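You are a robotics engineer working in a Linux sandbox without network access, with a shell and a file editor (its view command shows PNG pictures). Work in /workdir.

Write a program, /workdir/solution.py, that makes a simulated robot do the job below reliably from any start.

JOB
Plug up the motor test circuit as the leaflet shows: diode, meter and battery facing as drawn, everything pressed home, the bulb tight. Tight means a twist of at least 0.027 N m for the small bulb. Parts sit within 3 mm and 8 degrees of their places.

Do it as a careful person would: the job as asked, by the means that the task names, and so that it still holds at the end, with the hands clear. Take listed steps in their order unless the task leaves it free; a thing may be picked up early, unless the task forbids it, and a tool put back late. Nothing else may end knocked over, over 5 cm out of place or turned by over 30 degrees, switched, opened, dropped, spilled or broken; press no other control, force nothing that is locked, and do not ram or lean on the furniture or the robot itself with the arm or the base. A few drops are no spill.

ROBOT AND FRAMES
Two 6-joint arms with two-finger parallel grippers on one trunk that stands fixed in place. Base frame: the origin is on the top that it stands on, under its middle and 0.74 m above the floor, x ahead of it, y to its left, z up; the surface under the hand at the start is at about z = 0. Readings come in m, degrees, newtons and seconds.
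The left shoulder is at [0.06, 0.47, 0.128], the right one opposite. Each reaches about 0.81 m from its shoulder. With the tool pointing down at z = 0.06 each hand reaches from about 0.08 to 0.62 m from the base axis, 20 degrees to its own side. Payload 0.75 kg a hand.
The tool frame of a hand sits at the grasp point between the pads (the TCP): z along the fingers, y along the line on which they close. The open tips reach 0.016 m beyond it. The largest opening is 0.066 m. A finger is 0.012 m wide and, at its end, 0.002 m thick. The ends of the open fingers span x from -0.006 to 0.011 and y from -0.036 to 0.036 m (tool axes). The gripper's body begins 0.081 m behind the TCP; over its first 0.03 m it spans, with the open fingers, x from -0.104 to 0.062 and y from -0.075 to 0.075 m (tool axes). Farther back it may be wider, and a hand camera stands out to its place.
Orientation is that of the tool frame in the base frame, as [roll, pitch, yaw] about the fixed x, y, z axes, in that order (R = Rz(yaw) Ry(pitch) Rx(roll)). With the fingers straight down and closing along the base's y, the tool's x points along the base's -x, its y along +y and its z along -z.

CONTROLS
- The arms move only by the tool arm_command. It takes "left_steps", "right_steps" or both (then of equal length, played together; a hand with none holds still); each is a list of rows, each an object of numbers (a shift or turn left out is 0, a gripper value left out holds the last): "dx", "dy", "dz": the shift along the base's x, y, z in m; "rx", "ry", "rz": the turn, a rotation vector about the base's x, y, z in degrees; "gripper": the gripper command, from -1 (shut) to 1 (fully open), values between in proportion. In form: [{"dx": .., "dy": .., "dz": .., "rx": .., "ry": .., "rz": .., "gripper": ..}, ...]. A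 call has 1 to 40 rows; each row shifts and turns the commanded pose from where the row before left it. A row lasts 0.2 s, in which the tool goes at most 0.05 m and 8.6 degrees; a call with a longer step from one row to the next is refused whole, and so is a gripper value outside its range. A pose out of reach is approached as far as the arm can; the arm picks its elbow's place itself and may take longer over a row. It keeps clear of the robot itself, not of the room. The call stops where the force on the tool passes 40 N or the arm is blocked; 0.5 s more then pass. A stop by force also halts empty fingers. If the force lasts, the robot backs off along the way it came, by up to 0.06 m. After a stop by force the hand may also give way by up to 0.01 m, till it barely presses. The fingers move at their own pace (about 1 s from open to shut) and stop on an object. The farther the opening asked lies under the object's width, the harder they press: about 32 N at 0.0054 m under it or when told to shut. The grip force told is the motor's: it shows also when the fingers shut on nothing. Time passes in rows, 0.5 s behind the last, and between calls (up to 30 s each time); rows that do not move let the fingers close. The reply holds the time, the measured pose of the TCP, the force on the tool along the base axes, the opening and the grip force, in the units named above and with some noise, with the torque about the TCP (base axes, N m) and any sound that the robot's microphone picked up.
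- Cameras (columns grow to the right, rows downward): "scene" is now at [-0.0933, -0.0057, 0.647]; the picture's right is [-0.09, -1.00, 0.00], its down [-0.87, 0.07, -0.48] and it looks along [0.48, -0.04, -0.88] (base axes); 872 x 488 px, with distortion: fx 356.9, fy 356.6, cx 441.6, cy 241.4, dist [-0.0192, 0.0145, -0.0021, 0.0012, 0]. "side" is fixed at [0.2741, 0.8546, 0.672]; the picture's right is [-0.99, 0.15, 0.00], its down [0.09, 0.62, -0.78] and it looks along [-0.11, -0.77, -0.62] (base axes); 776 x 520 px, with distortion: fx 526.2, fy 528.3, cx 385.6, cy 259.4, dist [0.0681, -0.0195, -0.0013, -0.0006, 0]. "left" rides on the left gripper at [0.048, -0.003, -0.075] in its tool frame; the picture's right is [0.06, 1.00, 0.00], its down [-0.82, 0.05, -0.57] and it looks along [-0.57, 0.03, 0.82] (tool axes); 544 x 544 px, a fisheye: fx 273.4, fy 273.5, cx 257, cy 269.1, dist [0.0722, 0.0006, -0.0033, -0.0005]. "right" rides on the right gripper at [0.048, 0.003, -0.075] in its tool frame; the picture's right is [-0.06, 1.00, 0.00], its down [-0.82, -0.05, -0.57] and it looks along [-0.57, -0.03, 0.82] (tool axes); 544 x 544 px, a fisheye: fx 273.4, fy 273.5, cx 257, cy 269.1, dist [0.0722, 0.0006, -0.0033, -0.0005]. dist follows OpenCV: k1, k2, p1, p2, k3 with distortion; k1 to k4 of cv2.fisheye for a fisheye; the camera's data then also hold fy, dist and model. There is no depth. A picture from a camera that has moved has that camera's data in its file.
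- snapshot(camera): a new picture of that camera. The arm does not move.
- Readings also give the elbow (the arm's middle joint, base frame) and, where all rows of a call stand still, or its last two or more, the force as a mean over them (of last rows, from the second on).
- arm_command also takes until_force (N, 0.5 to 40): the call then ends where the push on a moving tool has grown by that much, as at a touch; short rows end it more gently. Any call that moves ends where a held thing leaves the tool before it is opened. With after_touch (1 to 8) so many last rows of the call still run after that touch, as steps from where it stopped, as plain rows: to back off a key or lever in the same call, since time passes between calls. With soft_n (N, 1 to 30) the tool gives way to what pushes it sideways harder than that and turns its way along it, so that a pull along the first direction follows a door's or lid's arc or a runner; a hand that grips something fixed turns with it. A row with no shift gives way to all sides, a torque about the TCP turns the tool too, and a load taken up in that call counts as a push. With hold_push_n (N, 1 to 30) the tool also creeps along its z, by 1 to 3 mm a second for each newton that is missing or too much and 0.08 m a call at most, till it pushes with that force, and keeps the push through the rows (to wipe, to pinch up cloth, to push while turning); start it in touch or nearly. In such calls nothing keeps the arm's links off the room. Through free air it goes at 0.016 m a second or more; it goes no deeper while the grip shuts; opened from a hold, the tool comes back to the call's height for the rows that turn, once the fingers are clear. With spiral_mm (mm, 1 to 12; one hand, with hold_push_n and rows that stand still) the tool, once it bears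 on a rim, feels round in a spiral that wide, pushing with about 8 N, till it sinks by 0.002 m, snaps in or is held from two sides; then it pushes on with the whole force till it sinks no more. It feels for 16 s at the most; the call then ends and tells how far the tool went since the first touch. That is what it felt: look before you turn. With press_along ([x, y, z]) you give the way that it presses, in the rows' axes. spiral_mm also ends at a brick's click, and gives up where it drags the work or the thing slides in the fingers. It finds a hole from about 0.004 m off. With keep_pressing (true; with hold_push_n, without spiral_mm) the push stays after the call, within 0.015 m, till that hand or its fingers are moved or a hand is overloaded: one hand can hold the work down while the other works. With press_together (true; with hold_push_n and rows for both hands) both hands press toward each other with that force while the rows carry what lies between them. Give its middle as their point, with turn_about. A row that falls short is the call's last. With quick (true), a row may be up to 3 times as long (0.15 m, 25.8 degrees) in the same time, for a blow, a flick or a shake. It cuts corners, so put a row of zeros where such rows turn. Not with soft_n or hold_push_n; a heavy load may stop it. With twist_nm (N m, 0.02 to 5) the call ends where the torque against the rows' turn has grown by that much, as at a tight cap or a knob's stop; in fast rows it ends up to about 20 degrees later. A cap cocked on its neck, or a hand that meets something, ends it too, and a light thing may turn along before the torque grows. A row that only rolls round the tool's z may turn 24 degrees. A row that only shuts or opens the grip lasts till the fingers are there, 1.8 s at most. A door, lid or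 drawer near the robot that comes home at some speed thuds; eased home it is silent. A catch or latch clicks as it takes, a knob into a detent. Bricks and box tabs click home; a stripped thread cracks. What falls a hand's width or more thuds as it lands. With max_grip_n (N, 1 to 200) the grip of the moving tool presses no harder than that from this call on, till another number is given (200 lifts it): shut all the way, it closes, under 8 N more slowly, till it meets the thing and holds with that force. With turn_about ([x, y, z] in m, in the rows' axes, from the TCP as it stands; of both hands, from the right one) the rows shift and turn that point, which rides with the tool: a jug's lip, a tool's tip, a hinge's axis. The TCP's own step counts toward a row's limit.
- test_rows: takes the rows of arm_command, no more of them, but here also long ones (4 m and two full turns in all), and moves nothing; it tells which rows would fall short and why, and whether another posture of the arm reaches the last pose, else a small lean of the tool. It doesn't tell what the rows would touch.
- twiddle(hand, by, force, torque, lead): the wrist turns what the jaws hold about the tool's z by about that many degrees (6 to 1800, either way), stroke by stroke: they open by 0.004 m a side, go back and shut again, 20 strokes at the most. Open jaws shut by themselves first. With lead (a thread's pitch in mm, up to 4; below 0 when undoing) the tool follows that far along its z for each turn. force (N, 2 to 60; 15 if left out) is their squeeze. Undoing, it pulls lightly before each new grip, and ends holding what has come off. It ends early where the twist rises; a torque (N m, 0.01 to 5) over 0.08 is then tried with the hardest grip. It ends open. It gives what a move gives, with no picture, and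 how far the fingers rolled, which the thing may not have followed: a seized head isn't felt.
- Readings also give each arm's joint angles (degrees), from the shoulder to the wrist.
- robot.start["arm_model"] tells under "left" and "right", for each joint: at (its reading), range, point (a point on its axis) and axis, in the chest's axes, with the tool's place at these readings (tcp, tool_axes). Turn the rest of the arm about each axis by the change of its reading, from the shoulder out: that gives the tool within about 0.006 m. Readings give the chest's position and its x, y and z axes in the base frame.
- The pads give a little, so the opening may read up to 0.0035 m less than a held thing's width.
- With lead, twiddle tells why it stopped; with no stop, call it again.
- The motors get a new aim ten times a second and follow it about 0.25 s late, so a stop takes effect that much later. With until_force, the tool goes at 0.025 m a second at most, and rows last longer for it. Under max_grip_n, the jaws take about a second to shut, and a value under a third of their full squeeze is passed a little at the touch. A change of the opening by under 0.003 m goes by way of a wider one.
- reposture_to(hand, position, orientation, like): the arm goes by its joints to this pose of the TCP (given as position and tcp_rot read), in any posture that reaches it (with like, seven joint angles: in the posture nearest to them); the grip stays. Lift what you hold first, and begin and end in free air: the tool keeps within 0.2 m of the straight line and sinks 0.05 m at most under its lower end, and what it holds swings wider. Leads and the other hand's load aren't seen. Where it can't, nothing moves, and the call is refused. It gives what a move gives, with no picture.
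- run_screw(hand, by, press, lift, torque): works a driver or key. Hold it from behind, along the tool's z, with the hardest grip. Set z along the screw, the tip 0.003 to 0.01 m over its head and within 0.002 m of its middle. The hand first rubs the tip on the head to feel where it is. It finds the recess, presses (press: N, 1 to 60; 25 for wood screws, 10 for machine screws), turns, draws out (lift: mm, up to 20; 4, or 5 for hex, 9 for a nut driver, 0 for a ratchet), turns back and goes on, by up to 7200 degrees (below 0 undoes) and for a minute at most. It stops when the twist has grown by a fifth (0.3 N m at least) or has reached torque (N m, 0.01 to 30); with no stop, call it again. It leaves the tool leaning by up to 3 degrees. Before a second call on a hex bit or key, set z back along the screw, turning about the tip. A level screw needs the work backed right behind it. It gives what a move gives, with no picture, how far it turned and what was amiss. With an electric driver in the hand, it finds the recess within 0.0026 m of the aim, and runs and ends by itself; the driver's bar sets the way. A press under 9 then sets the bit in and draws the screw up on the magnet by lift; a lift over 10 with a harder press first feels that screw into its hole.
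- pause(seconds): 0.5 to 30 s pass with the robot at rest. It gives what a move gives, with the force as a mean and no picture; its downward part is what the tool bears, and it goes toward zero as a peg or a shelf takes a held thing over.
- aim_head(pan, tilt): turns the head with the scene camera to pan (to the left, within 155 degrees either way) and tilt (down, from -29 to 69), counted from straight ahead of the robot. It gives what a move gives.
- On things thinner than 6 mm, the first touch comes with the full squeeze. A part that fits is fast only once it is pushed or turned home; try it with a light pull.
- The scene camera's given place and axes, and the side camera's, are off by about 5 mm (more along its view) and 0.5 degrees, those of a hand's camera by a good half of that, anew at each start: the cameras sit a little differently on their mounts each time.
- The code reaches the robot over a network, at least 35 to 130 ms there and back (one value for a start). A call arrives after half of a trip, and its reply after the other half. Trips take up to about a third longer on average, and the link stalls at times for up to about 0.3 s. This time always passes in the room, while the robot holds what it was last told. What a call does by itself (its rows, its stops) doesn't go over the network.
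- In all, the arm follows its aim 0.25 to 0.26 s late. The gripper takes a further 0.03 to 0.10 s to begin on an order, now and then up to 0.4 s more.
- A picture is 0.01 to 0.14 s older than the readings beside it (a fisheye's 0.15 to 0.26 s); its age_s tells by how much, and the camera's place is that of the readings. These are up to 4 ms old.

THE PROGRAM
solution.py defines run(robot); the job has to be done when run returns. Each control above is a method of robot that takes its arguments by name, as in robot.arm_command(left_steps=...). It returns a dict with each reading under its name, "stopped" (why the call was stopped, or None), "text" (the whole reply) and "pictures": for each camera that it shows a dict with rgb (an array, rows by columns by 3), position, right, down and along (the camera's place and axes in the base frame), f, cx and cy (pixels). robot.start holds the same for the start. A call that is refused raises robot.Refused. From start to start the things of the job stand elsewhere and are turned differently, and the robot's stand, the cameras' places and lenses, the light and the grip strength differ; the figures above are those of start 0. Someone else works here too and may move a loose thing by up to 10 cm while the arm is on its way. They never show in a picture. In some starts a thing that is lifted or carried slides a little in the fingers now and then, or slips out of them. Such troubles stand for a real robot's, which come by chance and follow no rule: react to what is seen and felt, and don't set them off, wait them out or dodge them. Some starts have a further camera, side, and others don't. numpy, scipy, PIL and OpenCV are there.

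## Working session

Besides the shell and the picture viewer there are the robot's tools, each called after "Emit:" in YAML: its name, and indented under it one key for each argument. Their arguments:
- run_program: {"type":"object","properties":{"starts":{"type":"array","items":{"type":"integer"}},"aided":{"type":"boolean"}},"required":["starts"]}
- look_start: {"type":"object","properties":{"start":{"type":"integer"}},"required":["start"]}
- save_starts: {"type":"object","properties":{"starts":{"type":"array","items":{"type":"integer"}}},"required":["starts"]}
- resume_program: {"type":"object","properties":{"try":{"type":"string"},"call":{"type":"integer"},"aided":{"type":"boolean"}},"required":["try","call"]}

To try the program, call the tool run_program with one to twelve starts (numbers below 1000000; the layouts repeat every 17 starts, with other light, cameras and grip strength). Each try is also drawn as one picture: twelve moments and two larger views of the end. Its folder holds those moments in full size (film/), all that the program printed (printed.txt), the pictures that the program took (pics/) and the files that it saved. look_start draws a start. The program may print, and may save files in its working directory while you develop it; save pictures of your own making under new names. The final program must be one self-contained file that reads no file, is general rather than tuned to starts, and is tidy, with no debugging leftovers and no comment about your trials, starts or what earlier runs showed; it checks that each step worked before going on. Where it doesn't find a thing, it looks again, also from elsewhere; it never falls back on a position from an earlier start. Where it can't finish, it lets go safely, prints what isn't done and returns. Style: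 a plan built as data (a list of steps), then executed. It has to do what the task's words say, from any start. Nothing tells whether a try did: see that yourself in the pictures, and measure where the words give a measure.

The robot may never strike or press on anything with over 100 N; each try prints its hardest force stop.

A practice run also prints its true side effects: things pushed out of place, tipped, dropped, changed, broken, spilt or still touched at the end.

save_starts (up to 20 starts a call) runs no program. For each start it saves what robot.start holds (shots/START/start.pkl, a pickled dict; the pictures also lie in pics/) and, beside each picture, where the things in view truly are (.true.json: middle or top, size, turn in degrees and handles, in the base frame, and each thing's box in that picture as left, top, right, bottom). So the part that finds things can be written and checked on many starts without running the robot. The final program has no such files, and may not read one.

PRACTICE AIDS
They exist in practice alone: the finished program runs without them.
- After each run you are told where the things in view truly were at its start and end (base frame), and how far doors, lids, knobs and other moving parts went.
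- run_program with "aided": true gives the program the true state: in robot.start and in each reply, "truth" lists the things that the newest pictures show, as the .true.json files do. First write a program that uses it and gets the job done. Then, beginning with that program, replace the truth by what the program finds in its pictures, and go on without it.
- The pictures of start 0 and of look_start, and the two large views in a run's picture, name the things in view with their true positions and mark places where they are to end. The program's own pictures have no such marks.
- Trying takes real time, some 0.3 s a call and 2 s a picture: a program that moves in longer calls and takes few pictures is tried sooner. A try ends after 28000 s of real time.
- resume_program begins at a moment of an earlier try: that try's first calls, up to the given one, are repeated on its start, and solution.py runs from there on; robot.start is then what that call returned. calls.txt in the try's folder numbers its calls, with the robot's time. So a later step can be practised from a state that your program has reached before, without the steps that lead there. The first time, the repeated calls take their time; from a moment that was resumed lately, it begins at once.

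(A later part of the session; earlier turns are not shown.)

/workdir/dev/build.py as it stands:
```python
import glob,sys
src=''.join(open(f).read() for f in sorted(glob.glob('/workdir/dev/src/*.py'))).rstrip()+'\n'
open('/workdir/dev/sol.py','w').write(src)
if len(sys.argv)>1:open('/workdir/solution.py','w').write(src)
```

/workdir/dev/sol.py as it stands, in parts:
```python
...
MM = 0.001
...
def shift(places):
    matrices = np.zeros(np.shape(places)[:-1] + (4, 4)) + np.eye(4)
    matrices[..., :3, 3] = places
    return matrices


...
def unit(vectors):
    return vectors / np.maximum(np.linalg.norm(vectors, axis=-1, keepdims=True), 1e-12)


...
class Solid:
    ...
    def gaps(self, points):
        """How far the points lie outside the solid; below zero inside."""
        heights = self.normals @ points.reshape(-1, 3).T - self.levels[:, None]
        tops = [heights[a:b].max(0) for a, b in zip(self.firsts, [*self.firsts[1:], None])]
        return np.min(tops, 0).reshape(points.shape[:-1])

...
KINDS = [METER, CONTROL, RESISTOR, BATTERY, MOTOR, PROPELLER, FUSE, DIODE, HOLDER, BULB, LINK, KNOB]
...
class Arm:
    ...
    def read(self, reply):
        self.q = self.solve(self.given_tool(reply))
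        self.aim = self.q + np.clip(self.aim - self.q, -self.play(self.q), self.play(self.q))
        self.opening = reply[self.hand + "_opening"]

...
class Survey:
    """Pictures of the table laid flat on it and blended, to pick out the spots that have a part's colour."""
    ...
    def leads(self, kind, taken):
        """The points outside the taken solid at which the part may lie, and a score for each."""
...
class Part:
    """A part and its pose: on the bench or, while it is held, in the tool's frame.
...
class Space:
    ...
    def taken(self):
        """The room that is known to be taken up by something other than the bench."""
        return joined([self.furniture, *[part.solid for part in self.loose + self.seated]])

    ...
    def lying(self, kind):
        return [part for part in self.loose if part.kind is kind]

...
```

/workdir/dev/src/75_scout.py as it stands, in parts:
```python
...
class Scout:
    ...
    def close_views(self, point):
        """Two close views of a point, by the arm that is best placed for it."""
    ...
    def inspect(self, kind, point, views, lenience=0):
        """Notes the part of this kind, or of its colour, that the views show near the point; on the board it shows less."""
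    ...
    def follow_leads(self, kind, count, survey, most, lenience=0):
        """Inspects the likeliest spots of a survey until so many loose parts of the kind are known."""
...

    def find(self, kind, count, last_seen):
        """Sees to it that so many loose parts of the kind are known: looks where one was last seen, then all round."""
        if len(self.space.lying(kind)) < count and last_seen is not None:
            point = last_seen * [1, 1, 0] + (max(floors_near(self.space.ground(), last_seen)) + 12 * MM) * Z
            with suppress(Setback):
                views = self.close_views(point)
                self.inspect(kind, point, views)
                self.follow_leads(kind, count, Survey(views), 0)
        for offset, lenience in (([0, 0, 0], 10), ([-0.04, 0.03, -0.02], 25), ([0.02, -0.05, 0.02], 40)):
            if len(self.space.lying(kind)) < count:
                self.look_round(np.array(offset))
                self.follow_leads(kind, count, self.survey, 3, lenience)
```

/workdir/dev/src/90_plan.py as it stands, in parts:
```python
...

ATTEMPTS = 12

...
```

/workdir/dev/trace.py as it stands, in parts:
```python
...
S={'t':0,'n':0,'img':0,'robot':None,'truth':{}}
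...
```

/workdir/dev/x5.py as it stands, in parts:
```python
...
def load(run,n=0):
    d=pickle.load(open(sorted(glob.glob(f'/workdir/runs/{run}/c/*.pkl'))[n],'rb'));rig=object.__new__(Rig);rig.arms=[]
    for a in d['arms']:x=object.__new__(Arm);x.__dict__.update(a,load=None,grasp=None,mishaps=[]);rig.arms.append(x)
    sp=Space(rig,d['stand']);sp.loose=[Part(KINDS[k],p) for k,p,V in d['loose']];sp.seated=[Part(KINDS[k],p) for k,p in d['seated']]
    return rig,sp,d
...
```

```bash
cd /workdir/dev; cat x5.py; cat trace.py; cat full.py; ls ../runs/035_start81/d | wc -l; grep -n "inspect\|leads" ../runs/035_start81/trace.txt | head -12 | cut -c1-220
```

```text
import os;os.environ['OPENBLAS_NUM_THREADS']='1'
import sys,pickle,glob,time
sys.path.insert(0,'/workdir/dev')
import sol,trace as tr
from sol import *
np.set_printoptions(suppress=True,linewidth=200,precision=1)
def load(run,n=0):
    d=pickle.load(open(sorted(glob.glob(f'/workdir/runs/{run}/c/*.pkl'))[n],'rb'));rig=object.__new__(Rig);rig.arms=[]
    for a in d['arms']:x=object.__new__(Arm);x.__dict__.update(a,load=None,grasp=None,mishaps=[]);rig.arms.append(x)
    sp=Space(rig,d['stand']);sp.loose=[Part(KINDS[k],p) for k,p,V in d['loose']];sp.seated=[Part(KINDS[k],p) for k,p in d['seated']]
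    return rig,sp,d
if __name__=='__main__':
    rig,sp,d=load('023_start33');arm=rig.arms[0];S=apply(arm.base,arm.shoulder);print(S*1000)
    sp.loose=[]
    for kind in(LINK,BULB):
      for r in(.105,.115,.125,.135,.15):
        out=[]
        for yaw in range(0,360,30):
            R=about(Z,yaw*DEG)@about(X,np.pi/2);P=R.copy();P[:3,3]=np.r_[S[:2]+r*np.array([.92,-.39]),0]-R[:3,:3]@kind.core*[1,1,0];P[2,3]=-apply(R,kind.body.corners)[:,2].min()
            p=Part(kind,P);ob=sp.obstacles()
            h=bench_holds([arm],grasps_of(kind),[P],ob);t=bench_holds([arm],touches_of(p),[P],ob)
            out.append('%4.1f/%3.1f'%(h[0].worth if h else np.inf,t[0].cost if t else np.inf))
        print(kind.name,r,*out)
"""Dev instrumentation: logs calls and fits of a built solution module."""
import os;os.environ['OPENBLAS_NUM_THREADS']='1'
import time,pickle,functools,traceback,sys
import numpy as np,cv2
cv2.setNumThreads(1)
np.set_printoptions(suppress=True,linewidth=220,precision=1)
S={'t':0,'n':0,'img':0,'robot':None,'truth':{}}
def log(*a):
    with open('trace.txt','a') as f:print('%3d %5.1f'%(S['n'],S['t']),*a,file=f)
def slim(m,v):
    import copy;w=copy.copy(v);w.rgb=cv2.imencode('.png',v.rgb)[1];return w
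def draw(m,kind,place,view,n=260):
    c=m.apply(place,kind.body.middle);p=m.Patch(view,c,kind.body.radius-8e-3);im=(255*np.clip(p.light**.4545*.85,0,1)**.75).astype(np.uint8);f=n/im.shape[0];im=cv2.resize(im,(n,n),interpolation=cv2.INTER_CUBIC)
    o=m.Outline(kind.body,place,p,np.zeros(2),4)
    if len(o.points):
        for (u,v),r in zip((o.start+.5)*f-.5,o.rim):
            if 0<=u<n-1 and 0<=v<n-1:im[int(round(v)),int(round(u))]=(255,0,255) if r else(0,255,255)
    return im
def err(m,a,b,frame=None):
    R=np.eye(3) if frame is None else frame[:3,:3].T
    return '%s %s'%(R@(a-b)[:3,3]*1000,np.degrees(R@m.turn_vector(a@m.inverse(b))))
def show(m,tag,kind,place,views,text=''):
    S['img']+=1;ims=[draw(m,kind,place,v) for v in views];cv2.putText(ims[0],'%d %s %s'%(S['img'],tag,text),(2,12),0,.42,(255,0,0))
    os.makedirs('f',exist_ok=True);cv2.imwrite('f/%03d.jpg'%S['img'],np.hstack(ims)[:,:,::-1]);return S['img']
T0=time.time()
def checkpoint(m,w,step):
    os.makedirs('c',exist_ok=True);K=m.KINDS.index
    d=dict(n=S['n'],step=m.PLAN.index(step),stand=w.scout.stand,arms=[{k:v for k,v in a.__dict__.items() if k not in('load','grasp')} for a in w.rig.arms],
           loose=[(K(p.kind),p.place,[slim(m,v) for v in p.views]) for p in w.space.loose],seated=[(K(p.kind),p.place) for p in w.space.seated])
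    pickle.dump(d,open('c/%03d.pkl'%S['n'],'wb'))
def restore(m,robot,path):
    d=pickle.load(open(path,'rb'));rig=object.__new__(m.Rig);rig.robot=robot;rig.snaps=0;rig.arms=[]
    for a in d['arms']:x=object.__new__(m.Arm);x.__dict__.update(a,load=None,grasp=None,mishaps=[]);rig.arms.append(x)
    sc=object.__new__(m.Scout);sc.rig,sc.stand,sc.duds,sc.letdowns,sc.survey=rig,d['stand'],[],[],None;sc.space=m.Space(rig,sc.stand)
    for a in rig.arms:a.read(robot.start)
    for k,p,V in d['loose']:
        for v in V:v.rgb=cv2.imdecode(v.rgb,1)
        sc.space.loose.append(m.Part(m.KINDS[k],p,V))
    sc.space.seated=[m.Part(m.KINDS[k],p,home=True) for k,p in d['seated']];rig.snaps=len(d['seated']);S['n']=d['n'];return m.Worker(rig,sc),d['step']
def spy(robot):
    class R:
        start=robot.start;Refused=robot.Refused
        def __getattr__(s,n):return getattr(robot,n)
        def snapshot(s,**k):
            r=robot.snapshot(**k);S['truth']=r.get('truth') or [];return r
    return R()
def board():
    T=S['truth'];B=[t for t in T if 'board' in t['name']]
    if B:
        c=np.array(B[0]['centre']);log(' TRUTH board',B[0]['centre'],B[0]['yaw'],*['%s(%d,%d z%d t%d y%d)'%(t['name'].replace(' plug','').split()[-1],*np.round((np.array(t['centre'])-c)[:2]*1000),round(t['foot_top_z'][0]*1000),t['tilt'],t['yaw']) for t in T if t is not B[0] and np.all(np.abs(np.array(t['centre'])-c)[:2]<[.09,.15])])
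def install(m):
    def wrap(owner,name):
        def deco(g):
            f=getattr(owner,name);setattr(owner,name,functools.wraps(f)(lambda *a,**k:g(f,*a,**k)))
        return deco
    @wrap(m.Rig,'call')
    def _(f,self,control,**k):
        r=f(self,control,**k);S['t']=r['time'];S['n']+=1;S['reply']=r
        with open('calls.pkl','ab') as g:pickle.dump((control,k,{a:b for a,b in r.items() if a not in('pictures','text','arm_model')}),g)
        extra=[l for l in r['text'].split('\n') if not l.startswith(('left_','right_','time','chest','head','truth')) and 'allow a turn' not in l and 'stops so far' not in l and l.strip()];extra=[e.replace('it sank and bears again, or is held from two sides','sank').replace('tool went since the first touch','went') for e in extra]
        if extra or r['stopped']:log('   !',control,[e[:200] for e in extra])
        return r
    @wrap(m.Rig,'look')
    def _(f,self,arm,*a,**k):
        v=f(self,arm,*a,**k);S['n']+=1;S['view']=v;return v
    @wrap(m.Scout,'head_view')
    def _(f,*a,**k):
        v=f(*a,**k);S['n']+=1;return v
    @wrap(m.Rig,'follow')
    def _(f,self,arm,c):
        f(self,arm,c);log('  follow',arm.hand,len(c),'q',np.degrees(arm.q).round(),'err',err(m,arm.tool,arm.tool_at(c[-1])))
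    @wrap(m.Rig,'glide')
    def _(f,self,arm,g,*a,**k):
        d=m.distance(arm.tool,g);f(self,arm,g,*a,**k);log('  glide',arm.hand,'%.0f'%(d*1000),'err',err(m,arm.tool,g),'dq',np.round(np.degrees(arm.q-arm.joints_for(g)),2).tolist())
    @wrap(m.Rig,'bear_down')
    def _(f,self,arm,push,*a,**k):
        T=arm.tool;n=self.snaps;r=f(self,arm,push,*a,**k);log('  bear',arm.hand,push,k,'snap' if self.snaps>n else '-','went',err(m,arm.tool,T),'open %.1f'%(arm.opening*1000),'part z %.1f'%(1000*(arm.tool@arm.load.place)[2,3]) if arm.load else 'tool %s'%(arm.tool[:3,3]*1000));return r
    @wrap(m.Rig,'wind')
    def _(f,self,arm,*a,**k):
        r=f(self,arm,*a,**k);log('  wind %.0f'%np.degrees(r[0]),r[1],'Tz',S['reply'][arm.hand+'_wrist_torque'][2]);return r
    for nm in('spread','shut'):
        @wrap(m.Rig,nm)
        def _(f,self,arm,o,nm=nm):
            T={x:x.tool for x in self.arms};f(self,arm,o);log('  '+nm,arm.hand,'%.1f -> %.1f'%(o*(1000 if o<1 else 1),arm.opening*1000),'moved',*[(x.tool-T[x])[:3,3]*1000 for x in self.arms])
    def keep(name,o):
        os.makedirs('d',exist_ok=True);pickle.dump(o,open('d/%03d_%s.pkl'%(S['img'],name),'wb'))
    @wrap(m.Search,'best')
    def _(f,self):
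        kind,views,point=self.kind,[p.view for p in self.patches],self.point
        t=time.process_time();b=f(self);i=show(m,'search',kind,b.place,views,'%d %.2f'%(max(b.score,-999),b.share))
        log(' search #%d'%i,kind.name,'at',m.apply(b.place,kind.core)*1000,'tilt %.0f'%np.degrees(np.arccos(np.clip(b.place[2,2],-1,1))),'score %.0f share %.2f'%(b.score,b.share),'cpu %.1f'%(time.process_time()-t))
        keep('search',(kind.name,[slim(m,v) for v in views],point,b.place));return b
    @wrap(m,'refit')
    def _(f,kind,views,place,firm,*a,**k):
        b=f(kind,views,place,firm,*a,**k)
        if S.get('quiet'):return b
        i=show(m,'refit',kind,b.place,views,'%d %.2f'%(max(b.score,-999),b.share))
        log(' refit #%d'%i,kind.name,'moved',err(m,b.place@m.shift(kind.core),place@m.shift(kind.core)),'score %.0f share %.2f'%(b.score,b.share))
        keep('refit',(kind.name,[slim(m,v) for v in views],place,firm,b.place));return b
    @wrap(m,'search_offered')
    def _(f,kind,own,view,tool,place):
        S['quiet']=1;b=f(kind,own,view,tool,place);S['quiet']=0;i=show(m,'offer',kind,b.place,[view],'%d %.2f'%(max(b.score,-999),b.share))
        log(' offered #%d'%i,kind.name,'moved',err(m,b.place@m.shift(kind.core),place@m.shift(kind.core)),'score %.0f share %.2f'%(b.score,b.share))
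        keep('offer',(kind.name,[slim(m,v) for v in(own,view)],place,b.place));return b
    @wrap(m,'search_slid')
    def _(f,kind,view,tool,place):
        b=f(kind,view,tool,place);S['slid']=b;return b
    @wrap(m.Worker,'measure_load')
    def _(f,self,arm,view):
        L=arm.load;kind=L.kind;tool=view.camera@m.inverse(arm.eye);A=tool@L.anchor;old=L.anchor;S['quiet']=1;r=f(self,arm,view);S['quiet']=0;P=tool@L.place;s=S['slid'];C=m.shift(kind.core)
        h=m.fit_edges(kind,[m.Patch(view,m.apply(P,kind.core),kind.reach)],P,m.FINE[1:],(P,m.LOOSE*1e4))
        i=show(m,'grip',kind,P,[view],'%d %.2f'%(max(h.score,-999),h.share))
        log(' inhand #%d'%i,kind.name,r,'SLID' if L.anchor is not old else '','moved(tool)',err(m,P@C,A@C,tool),'score %.0f share %.2f'%(h.score,h.share),'alt',err(m,s.place@C,A@C,tool),'%+.0f'%(s.merit-h.merit),'sure %.0f'%L.sureness)
        keep('grip',(kind.name,[slim(m,view)],tool,A,P));return r
    @wrap(m.Survey,'leads')
    def _(f,self,kind,*a,**k):
        t=time.process_time();r=f(self,kind,*a,**k);log(' leads',kind.name,len(r),*['(%.0f,%.0f):%.0f'%(p[0]*1000,p[1]*1000,s) for p,s in sorted(r,key=lambda x:-x[1])[:6]],'cpu %.1f'%(time.process_time()-t));return r
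    @wrap(m.Worker,'carry_out')
    def _(f,self,step):
        log('=====',step.action.__name__,step.kind.name,step.row,step.column,'cpu %.0f wall %.0f'%(time.process_time(),time.time()-T0));checkpoint(m,self,step);f(self,step);board()
    @wrap(m,'cheapest_route')
    def _(f,kind,arms,a,b,*x,**k):
        c,route=f(kind,arms,a,b,*x,**k)
        log(' route',kind.name,len(a),len(b),'cost %.1f'%c,' '.join('%s/w%d/l%d/c%.1f+%.1f/g%.1f'%(h.arm.hand[0],h.grasp.width*1000+.5,np.degrees(np.arccos(-h.tool[2,2]*.99999)),h.grasp.cost,h.cost,h.gape*1000) for h in route or []));return c,route
    @wrap(m,'registered')
    def _(f,view,*a,**k):
        r=f(view,*a,**k);c=r[1].mean(0) if len(r[1]) else np.zeros(3);log('  registered',len(r[1]),(m.apply(r[0].camera@m.inverse(view.camera),c)-c)*1000);return r
    old=m.Setback.__init__
    def init(self,*a):
        old(self,*a);log('SETBACK',*a);S['setbacks']=S.get('setbacks',0)+1
        if S['setbacks']>S.get('most',12) or S['t']>S.get('until',1900):S['most']=S['until']=1e9;raise RuntimeError('dev abort')
    m.Setback.__init__=init
import sys,importlib.util,traceback,time
def _load(name,path):
    sp=importlib.util.spec_from_file_location(name,path);m=importlib.util.module_from_spec(sp);sys.modules[name]=m;sp.loader.exec_module(m);return m
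tr=_load('trace_dev','/workdir/dev/trace.py');sol=_load('sol','/workdir/dev/sol.py');tr.install(sol);log=tr.log
from sol import *
def run(robot):
    try:sol.run(tr.spy(robot))
    except Exception:log(traceback.format_exc());print(traceback.format_exc()[-500:])
    print('cpu %.0f wall %.0f'%(time.process_time(),time.time()-tr.T0))
165
49: 52  80.8  leads meter 1 (164,258):317 cpu 0.7
55: 57  91.0  leads speed control 1 (-134,-116):413 cpu 0.6
60: 62 102.9  leads resistor 1 (-156,-418):328 cpu 0.6
65: 67 112.3  leads battery 1 (-120,272):579 cpu 1.2
70: 72 122.0  leads motor 1 (200,-314):372 cpu 1.1
75: 77 133.5  leads propeller 3 (-116,-276):338 (108,364):51 (134,350):32 cpu 1.7
80: 82 144.4  leads fuse 4 (110,362):395 (178,446):-109 (210,394):-121 (222,428):-207 cpu 1.7
85: 87 152.9  leads diode 1 (-118,54):362 cpu 0.6
90: 92 161.3  leads bulb holder 12 (-218,206):309 (-220,580):8 (-222,-580):4 (-4,256):-5 (-136,72):-21 (-62,-20):-77 cpu 4.6
95: 97 173.7  leads bulb 12 (-4,250):168 (-142,72):45 (-142,-66):37 (-214,-580):2 (126,382):-17 (216,268):-20 cpu 1.5
100:102 182.9  leads link 20 (-104,-334):254 (-36,-404):204 (-166,376):187 (-116,112):180 (-48,380):57 (-114,-120):44 cpu 7.2
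121:122 224.3  leads knob 45 (-46,380):128 (-108,242):61 (90,-256):47 (2,236):36 (-128,-140):33 (90,-346):33 cpu 5.2
```

```bash
cd /workdir/dev; grep -n "^def \|^class \|    def " src/40_vision.py; sed -n '/^class View/,/^def /p' src/40_vision.py; sed -n '/^def search_lying/,/^def search_slid/p' src/40_vision.py; grep -n "^KINDS" -A3 src/30_parts.py; grep -n "Kind(" src/30_parts.py | cut -c1-150
```

```text
23:def tones(rgb):
28:def density(tone, colour):
35:def commonness(tone, around):
43:def colour_odds(tone, usual, colour):
47:def sample(image, places):
53:class View:
56:    def __init__(self, picture, camera, white, blockers=(), slack=0.7 * MM):
65:    def eye(self):
68:    def pixels(self, points, camera=None):
84:    def shows(self, points, margin=1.0 * MM):
93:    def colours(self, points):
97:    def grid_shows(self, points, stride, margin=2 * MM):
102:def placed(view, camera):
109:class Patch:
113:    def __init__(self, view, point, radius):
129:    def odds(self, colour):
136:    def edge_odds(self):
150:    def blobs(self, kind):
155:    def pixels(self, local):
161:def quick_scores(body, patches, rotations, places, moves=np.zeros((1, 3)), edges=True, stride=1):
187:class Outline:
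190:    def __init__(self, body, place, patch, offset, reach):
198:    def search(self, place, out, offset, reach):
221:    def misses(self, place, offset):
227:    def pull(self, place, offset, blur, pivot):
238:    def support(self, place, offset):
248:class Fit:
255:    def merit(self):
265:def fit_edges(kind, patches, place, stages=COARSE + FINE, belief=None):
300:def alike(kind, a, b, limit):
307:def floors_near(ground, point):
313:def best_shifts(kind, patches, rotations, places, moves):
318:def distinct(kind, rotations, places, scores, count):
328:def firmness(frame, shifts, turns):
334:class Search:
337:    def __init__(self, kind, views, point, ground):
341:    def resting_poses(self, steps):
350:    def leaning_poses(self, steps):
363:    def grounded_score(self, fit):
370:    def settled(self, fit):
385:    def best(self):
400:def search_lying(kind, views, point, ground):
409:def refit(kind, views, place, firm):
415:def facing_lead(kind, views, fit, firm):
420:def swivelled(place, pivot, most):
425:def search_slid(kind, view, tool, place):
439:def search_offered(kind, own, view, tool, place):
449:    def fitted(start, move, swivel):
class View:
    """A picture, the pose of its camera and the solids that may be in the way of it."""

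    def __init__(self, picture, camera, white, blockers=(), slack=0.7 * MM):
        self.rgb, self.camera, self.white = picture["rgb"], camera, np.float32(white)
        self.blockers, self.slack = blockers, slack
        self.focus = np.array([picture["f"], picture.get("fy", picture["f"])])
        self.centre = np.array([picture["cx"], picture["cy"]])
        self.bend = np.r_[picture.get("dist", ()), np.zeros(5)]
        self.fisheye = picture.get("model") == "fisheye"

    @property
    def eye(self):
        return self.camera[:3, 3]

    def pixels(self, points, camera=None):
        x, y, z = np.moveaxis(apply(inverse(self.camera if camera is None else camera), points), -1, 0)
        k = self.bend
        if self.fisheye:
            radius = np.maximum(np.hypot(x, y), 1e-9)
            off = np.arctan2(radius, z)
            gain = off * np.polyval([k[3], k[2], k[1], k[0], 1], off * off) / radius
            u, v = x * gain, y * gain
        else:
            x, y = x / np.maximum(z, 1e-3), y / np.maximum(z, 1e-3)
            square = x * x + y * y
            gain = np.polyval([k[4], k[1], k[0], 1], square)
            u = x * gain + 2 * k[2] * x * y + k[3] * (square + 2 * x * x)
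            v = y * gain + 2 * k[3] * x * y + k[2] * (square + 2 * y * y)
        return np.stack([u, v], -1) * self.focus + self.centre

    def shows(self, points, margin=1.0 * MM):
        """Whether the points lie in the picture with nothing known in front of them."""
        pixels = self.pixels(points)
        free = np.all((pixels > 3) & (pixels < np.array(self.rgb.shape[1::-1]) - 4), -1)
        free &= unit(points - self.eye) @ self.camera[:3, 2] > np.cos((53 if self.fisheye else 60) * DEG)
        for solid in self.blockers:
            free &= solid.hits(self.eye, points, margin).min(-1) > 1
        return free

    def colours(self, points):
        """The colours seen at a grid of points, the board's white being 1."""
        return cv2.remap(self.rgb, self.pixels(points).astype(np.float32), None, cv2.INTER_CUBIC) / self.white

    def grid_shows(self, points, stride, margin=2 * MM):
        free = self.shows(points[stride // 2::stride, stride // 2::stride], margin).astype(np.uint8)
        return cv2.resize(free, points.shape[1::-1], interpolation=cv2.INTER_NEAREST) > 0


def placed(view, camera):
def search_lying(kind, views, point, ground):
    """The best fit of a part near a point; one at the rim of the search is sought again round its own middle."""
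    fit = Search(kind, views, point, ground).best()
    core = apply(fit.place, kind.core)
    if np.linalg.norm(core - point) < 14 * MM:
        return fit
    return max(fit, Search(kind, views, core, ground).best(), key=lambda fit: fit.score)


def refit(kind, views, place, firm):
    """The fit of a part that is believed, so firmly, to be in this pose."""
    patches = [Patch(view, apply(place, kind.core), kind.reach) for view in views]
    return fit_edges(kind, patches, place, belief=(place, firm))


def facing_lead(kind, views, fit, firm):
    """The log odds, by these views, that the part faces as fitted and not the other way."""
    return fit.score - refit(kind, views, fit.place @ HALF_TURN, firm).score if kind.symmetry == 1 else 0


def swivelled(place, pivot, most):
    """The pose turned both ways about the pivot's y axis, in steps of six degrees."""
    return pivot @ about(Y, np.arange(-most, most + 1, 6) * DEG) @ inverse(pivot) @ place


def search_slid(kind, view, tool, place):
106:KINDS = [METER, CONTROL, RESISTOR, BATTERY, MOTOR, PROPELLER, FUSE, DIODE, HOLDER, BULB, LINK, KNOB]
107-# Where both fingertips can press on a part: how far apart, and how high up.
108-SHOULDERS = {LINK: (14, 22), DIODE: (16, 22), RESISTOR: (16, 22), FUSE: (16, 22), METER: (22, 24), HOLDER: (24, 14),
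109-             CONTROL: (24, 20), MOTOR: (17, 52), BATTERY: (22, 29), KNOB: (8, 15), PROPELLER: (0, 10.5)}
72:    return Kind(name, body, (core or height / 2) * MM * Z, symmetry)
99:BULB = Kind("bulb", Body(lathe([(7.5, 0), (7.7, 9), (6.6, 14.5), (3.2, 19)], "cream", sides=20),
101:KNOB = Kind("knob", Body(lathe([(10.9, 0), (10.9, 13), (9.9, 15)], "black", sides=24),
103:PROPELLER = Kind("propeller", Body(lathe([(6, 0), (6, 6), (5, 8.5), (3.5, 10.5)], "lime"), *map(blade, (0, 120, 240))),
```

```bash
cd /workdir/dev; python3 - <<'E'
def sub(f,a,b):
    s=open(f).read(); assert s.count(a)==1,(f,s.count(a)); open(f,'w').write(s.replace(a,b))
sub('src/75_scout.py','''    def find(self, kind, count, last_seen):
''','''    def notice_moved(self, point, survey):
        """Notes the parts that a survey shows to have been moved close to the point, and forgets where they were."""
        known = list(self.space.loose)
        for kind in KINDS:
            if any(np.linalg.norm(part.core - point) < 0.18 for part in self.space.lying(kind)):
                for lead, score in survey.leads(kind, self.space.taken()):
                    if score > 100 and np.linalg.norm(lead - point) < 0.07 and self.space.taken().gaps(lead) > 4 * MM:
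                        self.inspect(kind, lead, survey.views)
        for moved in self.space.loose[len(known):]:
            earlier = [part for part in self.space.lying(moved.kind) if part.views is not survey.views]
            if earlier:
                self.space.loose.remove(min(earlier, key=lambda part: np.linalg.norm(part.core - moved.core)))

    def find(self, kind, count, last_seen):
''')
sub('src/75_scout.py','''                views = self.close_views(point)
                self.inspect(kind, point, views)
                self.follow_leads(kind, count, Survey(views), 0)
''','''                views = self.close_views(point)
                self.inspect(kind, point, views)
                survey = Survey(views)
                self.follow_leads(kind, count, survey, 0)
                self.notice_moved(point, survey)
''')
sub('src/90_plan.py','ATTEMPTS = 12','ATTEMPTS = 20')
E
python3 build.py; cat > y1.py <<'E'
from x5 import *
cv2.setNumThreads(1)
for run in sys.argv[1:]:
    rig,sp,d=load(run,0)
    sc=object.__new__(Scout);sc.rig,sc.space,sc.duds,sc.letdowns=rig,sp,[],[]
    for p,(k,_,V) in zip(sp.loose,d['loose']):
        for v in V:v.rgb=cv2.imdecode(v.rgb,1)
        p.views=V
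    base=list(sp.loose)
    for p in base:
        nb=[q for q in base if q is not p and np.linalg.norm(q.core-p.core)<.065]
        if not nb: continue
        sv=Survey(p.views)
        sp.loose=list(base);sc.duds=[];t=time.process_time();sc.notice_moved(p.core,sv)
        print(run,p.kind.name,'unchanged' if sp.loose==base else 'CHANGED %s'%[(x.kind.name,x.core*1000) for x in sp.loose if x not in base],'duds',len(sc.duds),'cpu %.1f'%(time.process_time()-t),flush=True)
        q=nb[0];fake=Part(q.kind,shift(unit((q.core-p.core)*[1,1,0])*.09)@q.place)
        sp.loose=[fake if x is q else x for x in base];sc.duds=[];sc.notice_moved(p.core,sv)
        new=[x for x in sp.loose if x not in base and x is not fake]
        print('    moved',q.kind.name,'%.0f'%(np.linalg.norm(q.core-p.core)*1000),'->',[(x.kind.name,'%.1f'%(np.linalg.norm(x.core-q.core)*1000)) for x in new],'stale kept' if fake in sp.loose else 'stale gone','lost',[x.kind.name for x in base if x not in sp.loose and x is not q],'duds',len(sc.duds),flush=True)
E
(timeout 280 python3 y1.py 035_start79 035_start81 035_start83 035_start85 > y1a.txt 2>&1 &) ; timeout 280 python3 y1.py 035_start80 035_start82 035_start84 035_start88 > y1b.txt 2>&1; sleep 5; cat y1a.txt y1b.txt
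```

```text
035_start79 battery unchanged duds 0 cpu 5.6
    moved link 51 -> [('link', '0.2')] stale gone lost [] duds 0
035_start79 link unchanged duds 0 cpu 4.0
    moved battery 51 -> [('battery', '0.8')] stale gone lost [] duds 0
035_start81 propeller unchanged duds 0 cpu 3.7
    moved link 61 -> [('link', '0.6')] stale gone lost [] duds 0
035_start81 diode unchanged duds 0 cpu 1.1
    moved link 63 -> [('link', '0.9')] stale gone lost [] duds 0
035_start81 link unchanged duds 0 cpu 2.8
    moved propeller 61 -> [('propeller', '0.5')] stale gone lost [] duds 0
035_start81 link unchanged duds 0 cpu 5.8
    moved diode 63 -> [('diode', '1.1')] stale gone lost [] duds 0
035_start83 meter unchanged duds 0 cpu 0.5
    moved bulb 53 -> [('bulb', '0.1')] stale gone lost [] duds 0
035_start83 speed control unchanged duds 0 cpu 2.0
    moved resistor 41 -> [('resistor', '2.6')] stale gone lost [] duds 0
035_start83 resistor unchanged duds 0 cpu 4.2
035_start80 meter unchanged duds 0 cpu 1.3
    moved battery 63 -> [('battery', '0.7')] stale gone lost [] duds 0
035_start80 battery unchanged duds 0 cpu 0.9
    moved meter 63 -> [] stale kept lost [] duds 0
035_start80 bulb holder unchanged duds 0 cpu 3.4
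    moved knob 65 -> [('knob', '0.5')] stale gone lost [] duds 0
035_start80 knob unchanged duds 0 cpu 1.2
    moved bulb holder 65 -> [('bulb holder', '0.6')] stale gone lost [] duds 0
035_start82 bulb holder unchanged duds 0 cpu 8.2
    moved link 64 -> [] stale kept lost [] duds 0
035_start82 link unchanged duds 0 cpu 7.9
    moved bulb holder 64 -> [] stale kept lost [] duds 0
035_start84 battery unchanged duds 1 cpu 3.6
    moved link 49 -> [('link', '0.7')] stale gone lost [] duds 0
035_start84 link unchanged duds 0 cpu 3.0
    moved battery 49 -> [('battery', '2.8')] stale gone lost [] duds 0
```

```bash
cd /workdir/dev; sleep 45; tail -n +19 y1a.txt | tail -12; pkill -f y1.py; python3 - <<'E'
def sub(f,a,b):
    s=open(f).read(); assert s.count(a)==1,(f,s.count(a)); open(f,'w').write(s.replace(a,b))
sub('src/75_scout.py','''        known = list(self.space.loose)
        for kind in KINDS:''','''        known = len(self.space.loose)
        for kind in KINDS:''')
sub('src/75_scout.py','self.space.loose[len(known):]','self.space.loose[known:]')
sub('trace.py',"S.get('most',12) or S['t']>S.get('until',1900)","S.get('most',25) or S['t']>S.get('until',2300)")
E
python3 build.py; cp full.py ../solution.py
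```

```text
035_start83 motor unchanged duds 0 cpu 3.6
    moved link 62 -> [] stale kept lost [] duds 0
035_start83 bulb unchanged duds 0 cpu 1.8
    moved meter 53 -> [] stale kept lost [] duds 0
035_start83 link unchanged duds 0 cpu 1.5
    moved bulb 56 -> [('bulb', '0.3')] stale gone lost [] duds 0
035_start83 link unchanged duds 0 cpu 1.9
    moved motor 62 -> [('motor', '1.6')] stale gone lost [] duds 0
035_start85 fuse unchanged duds 0 cpu 2.8
    moved link 54 -> [('link', '0.5')] stale gone lost [] duds 0
035_start85 link unchanged duds 0 cpu 4.4
    moved fuse 54 -> [('fuse', '0.8')] stale gone lost [] duds 0
```

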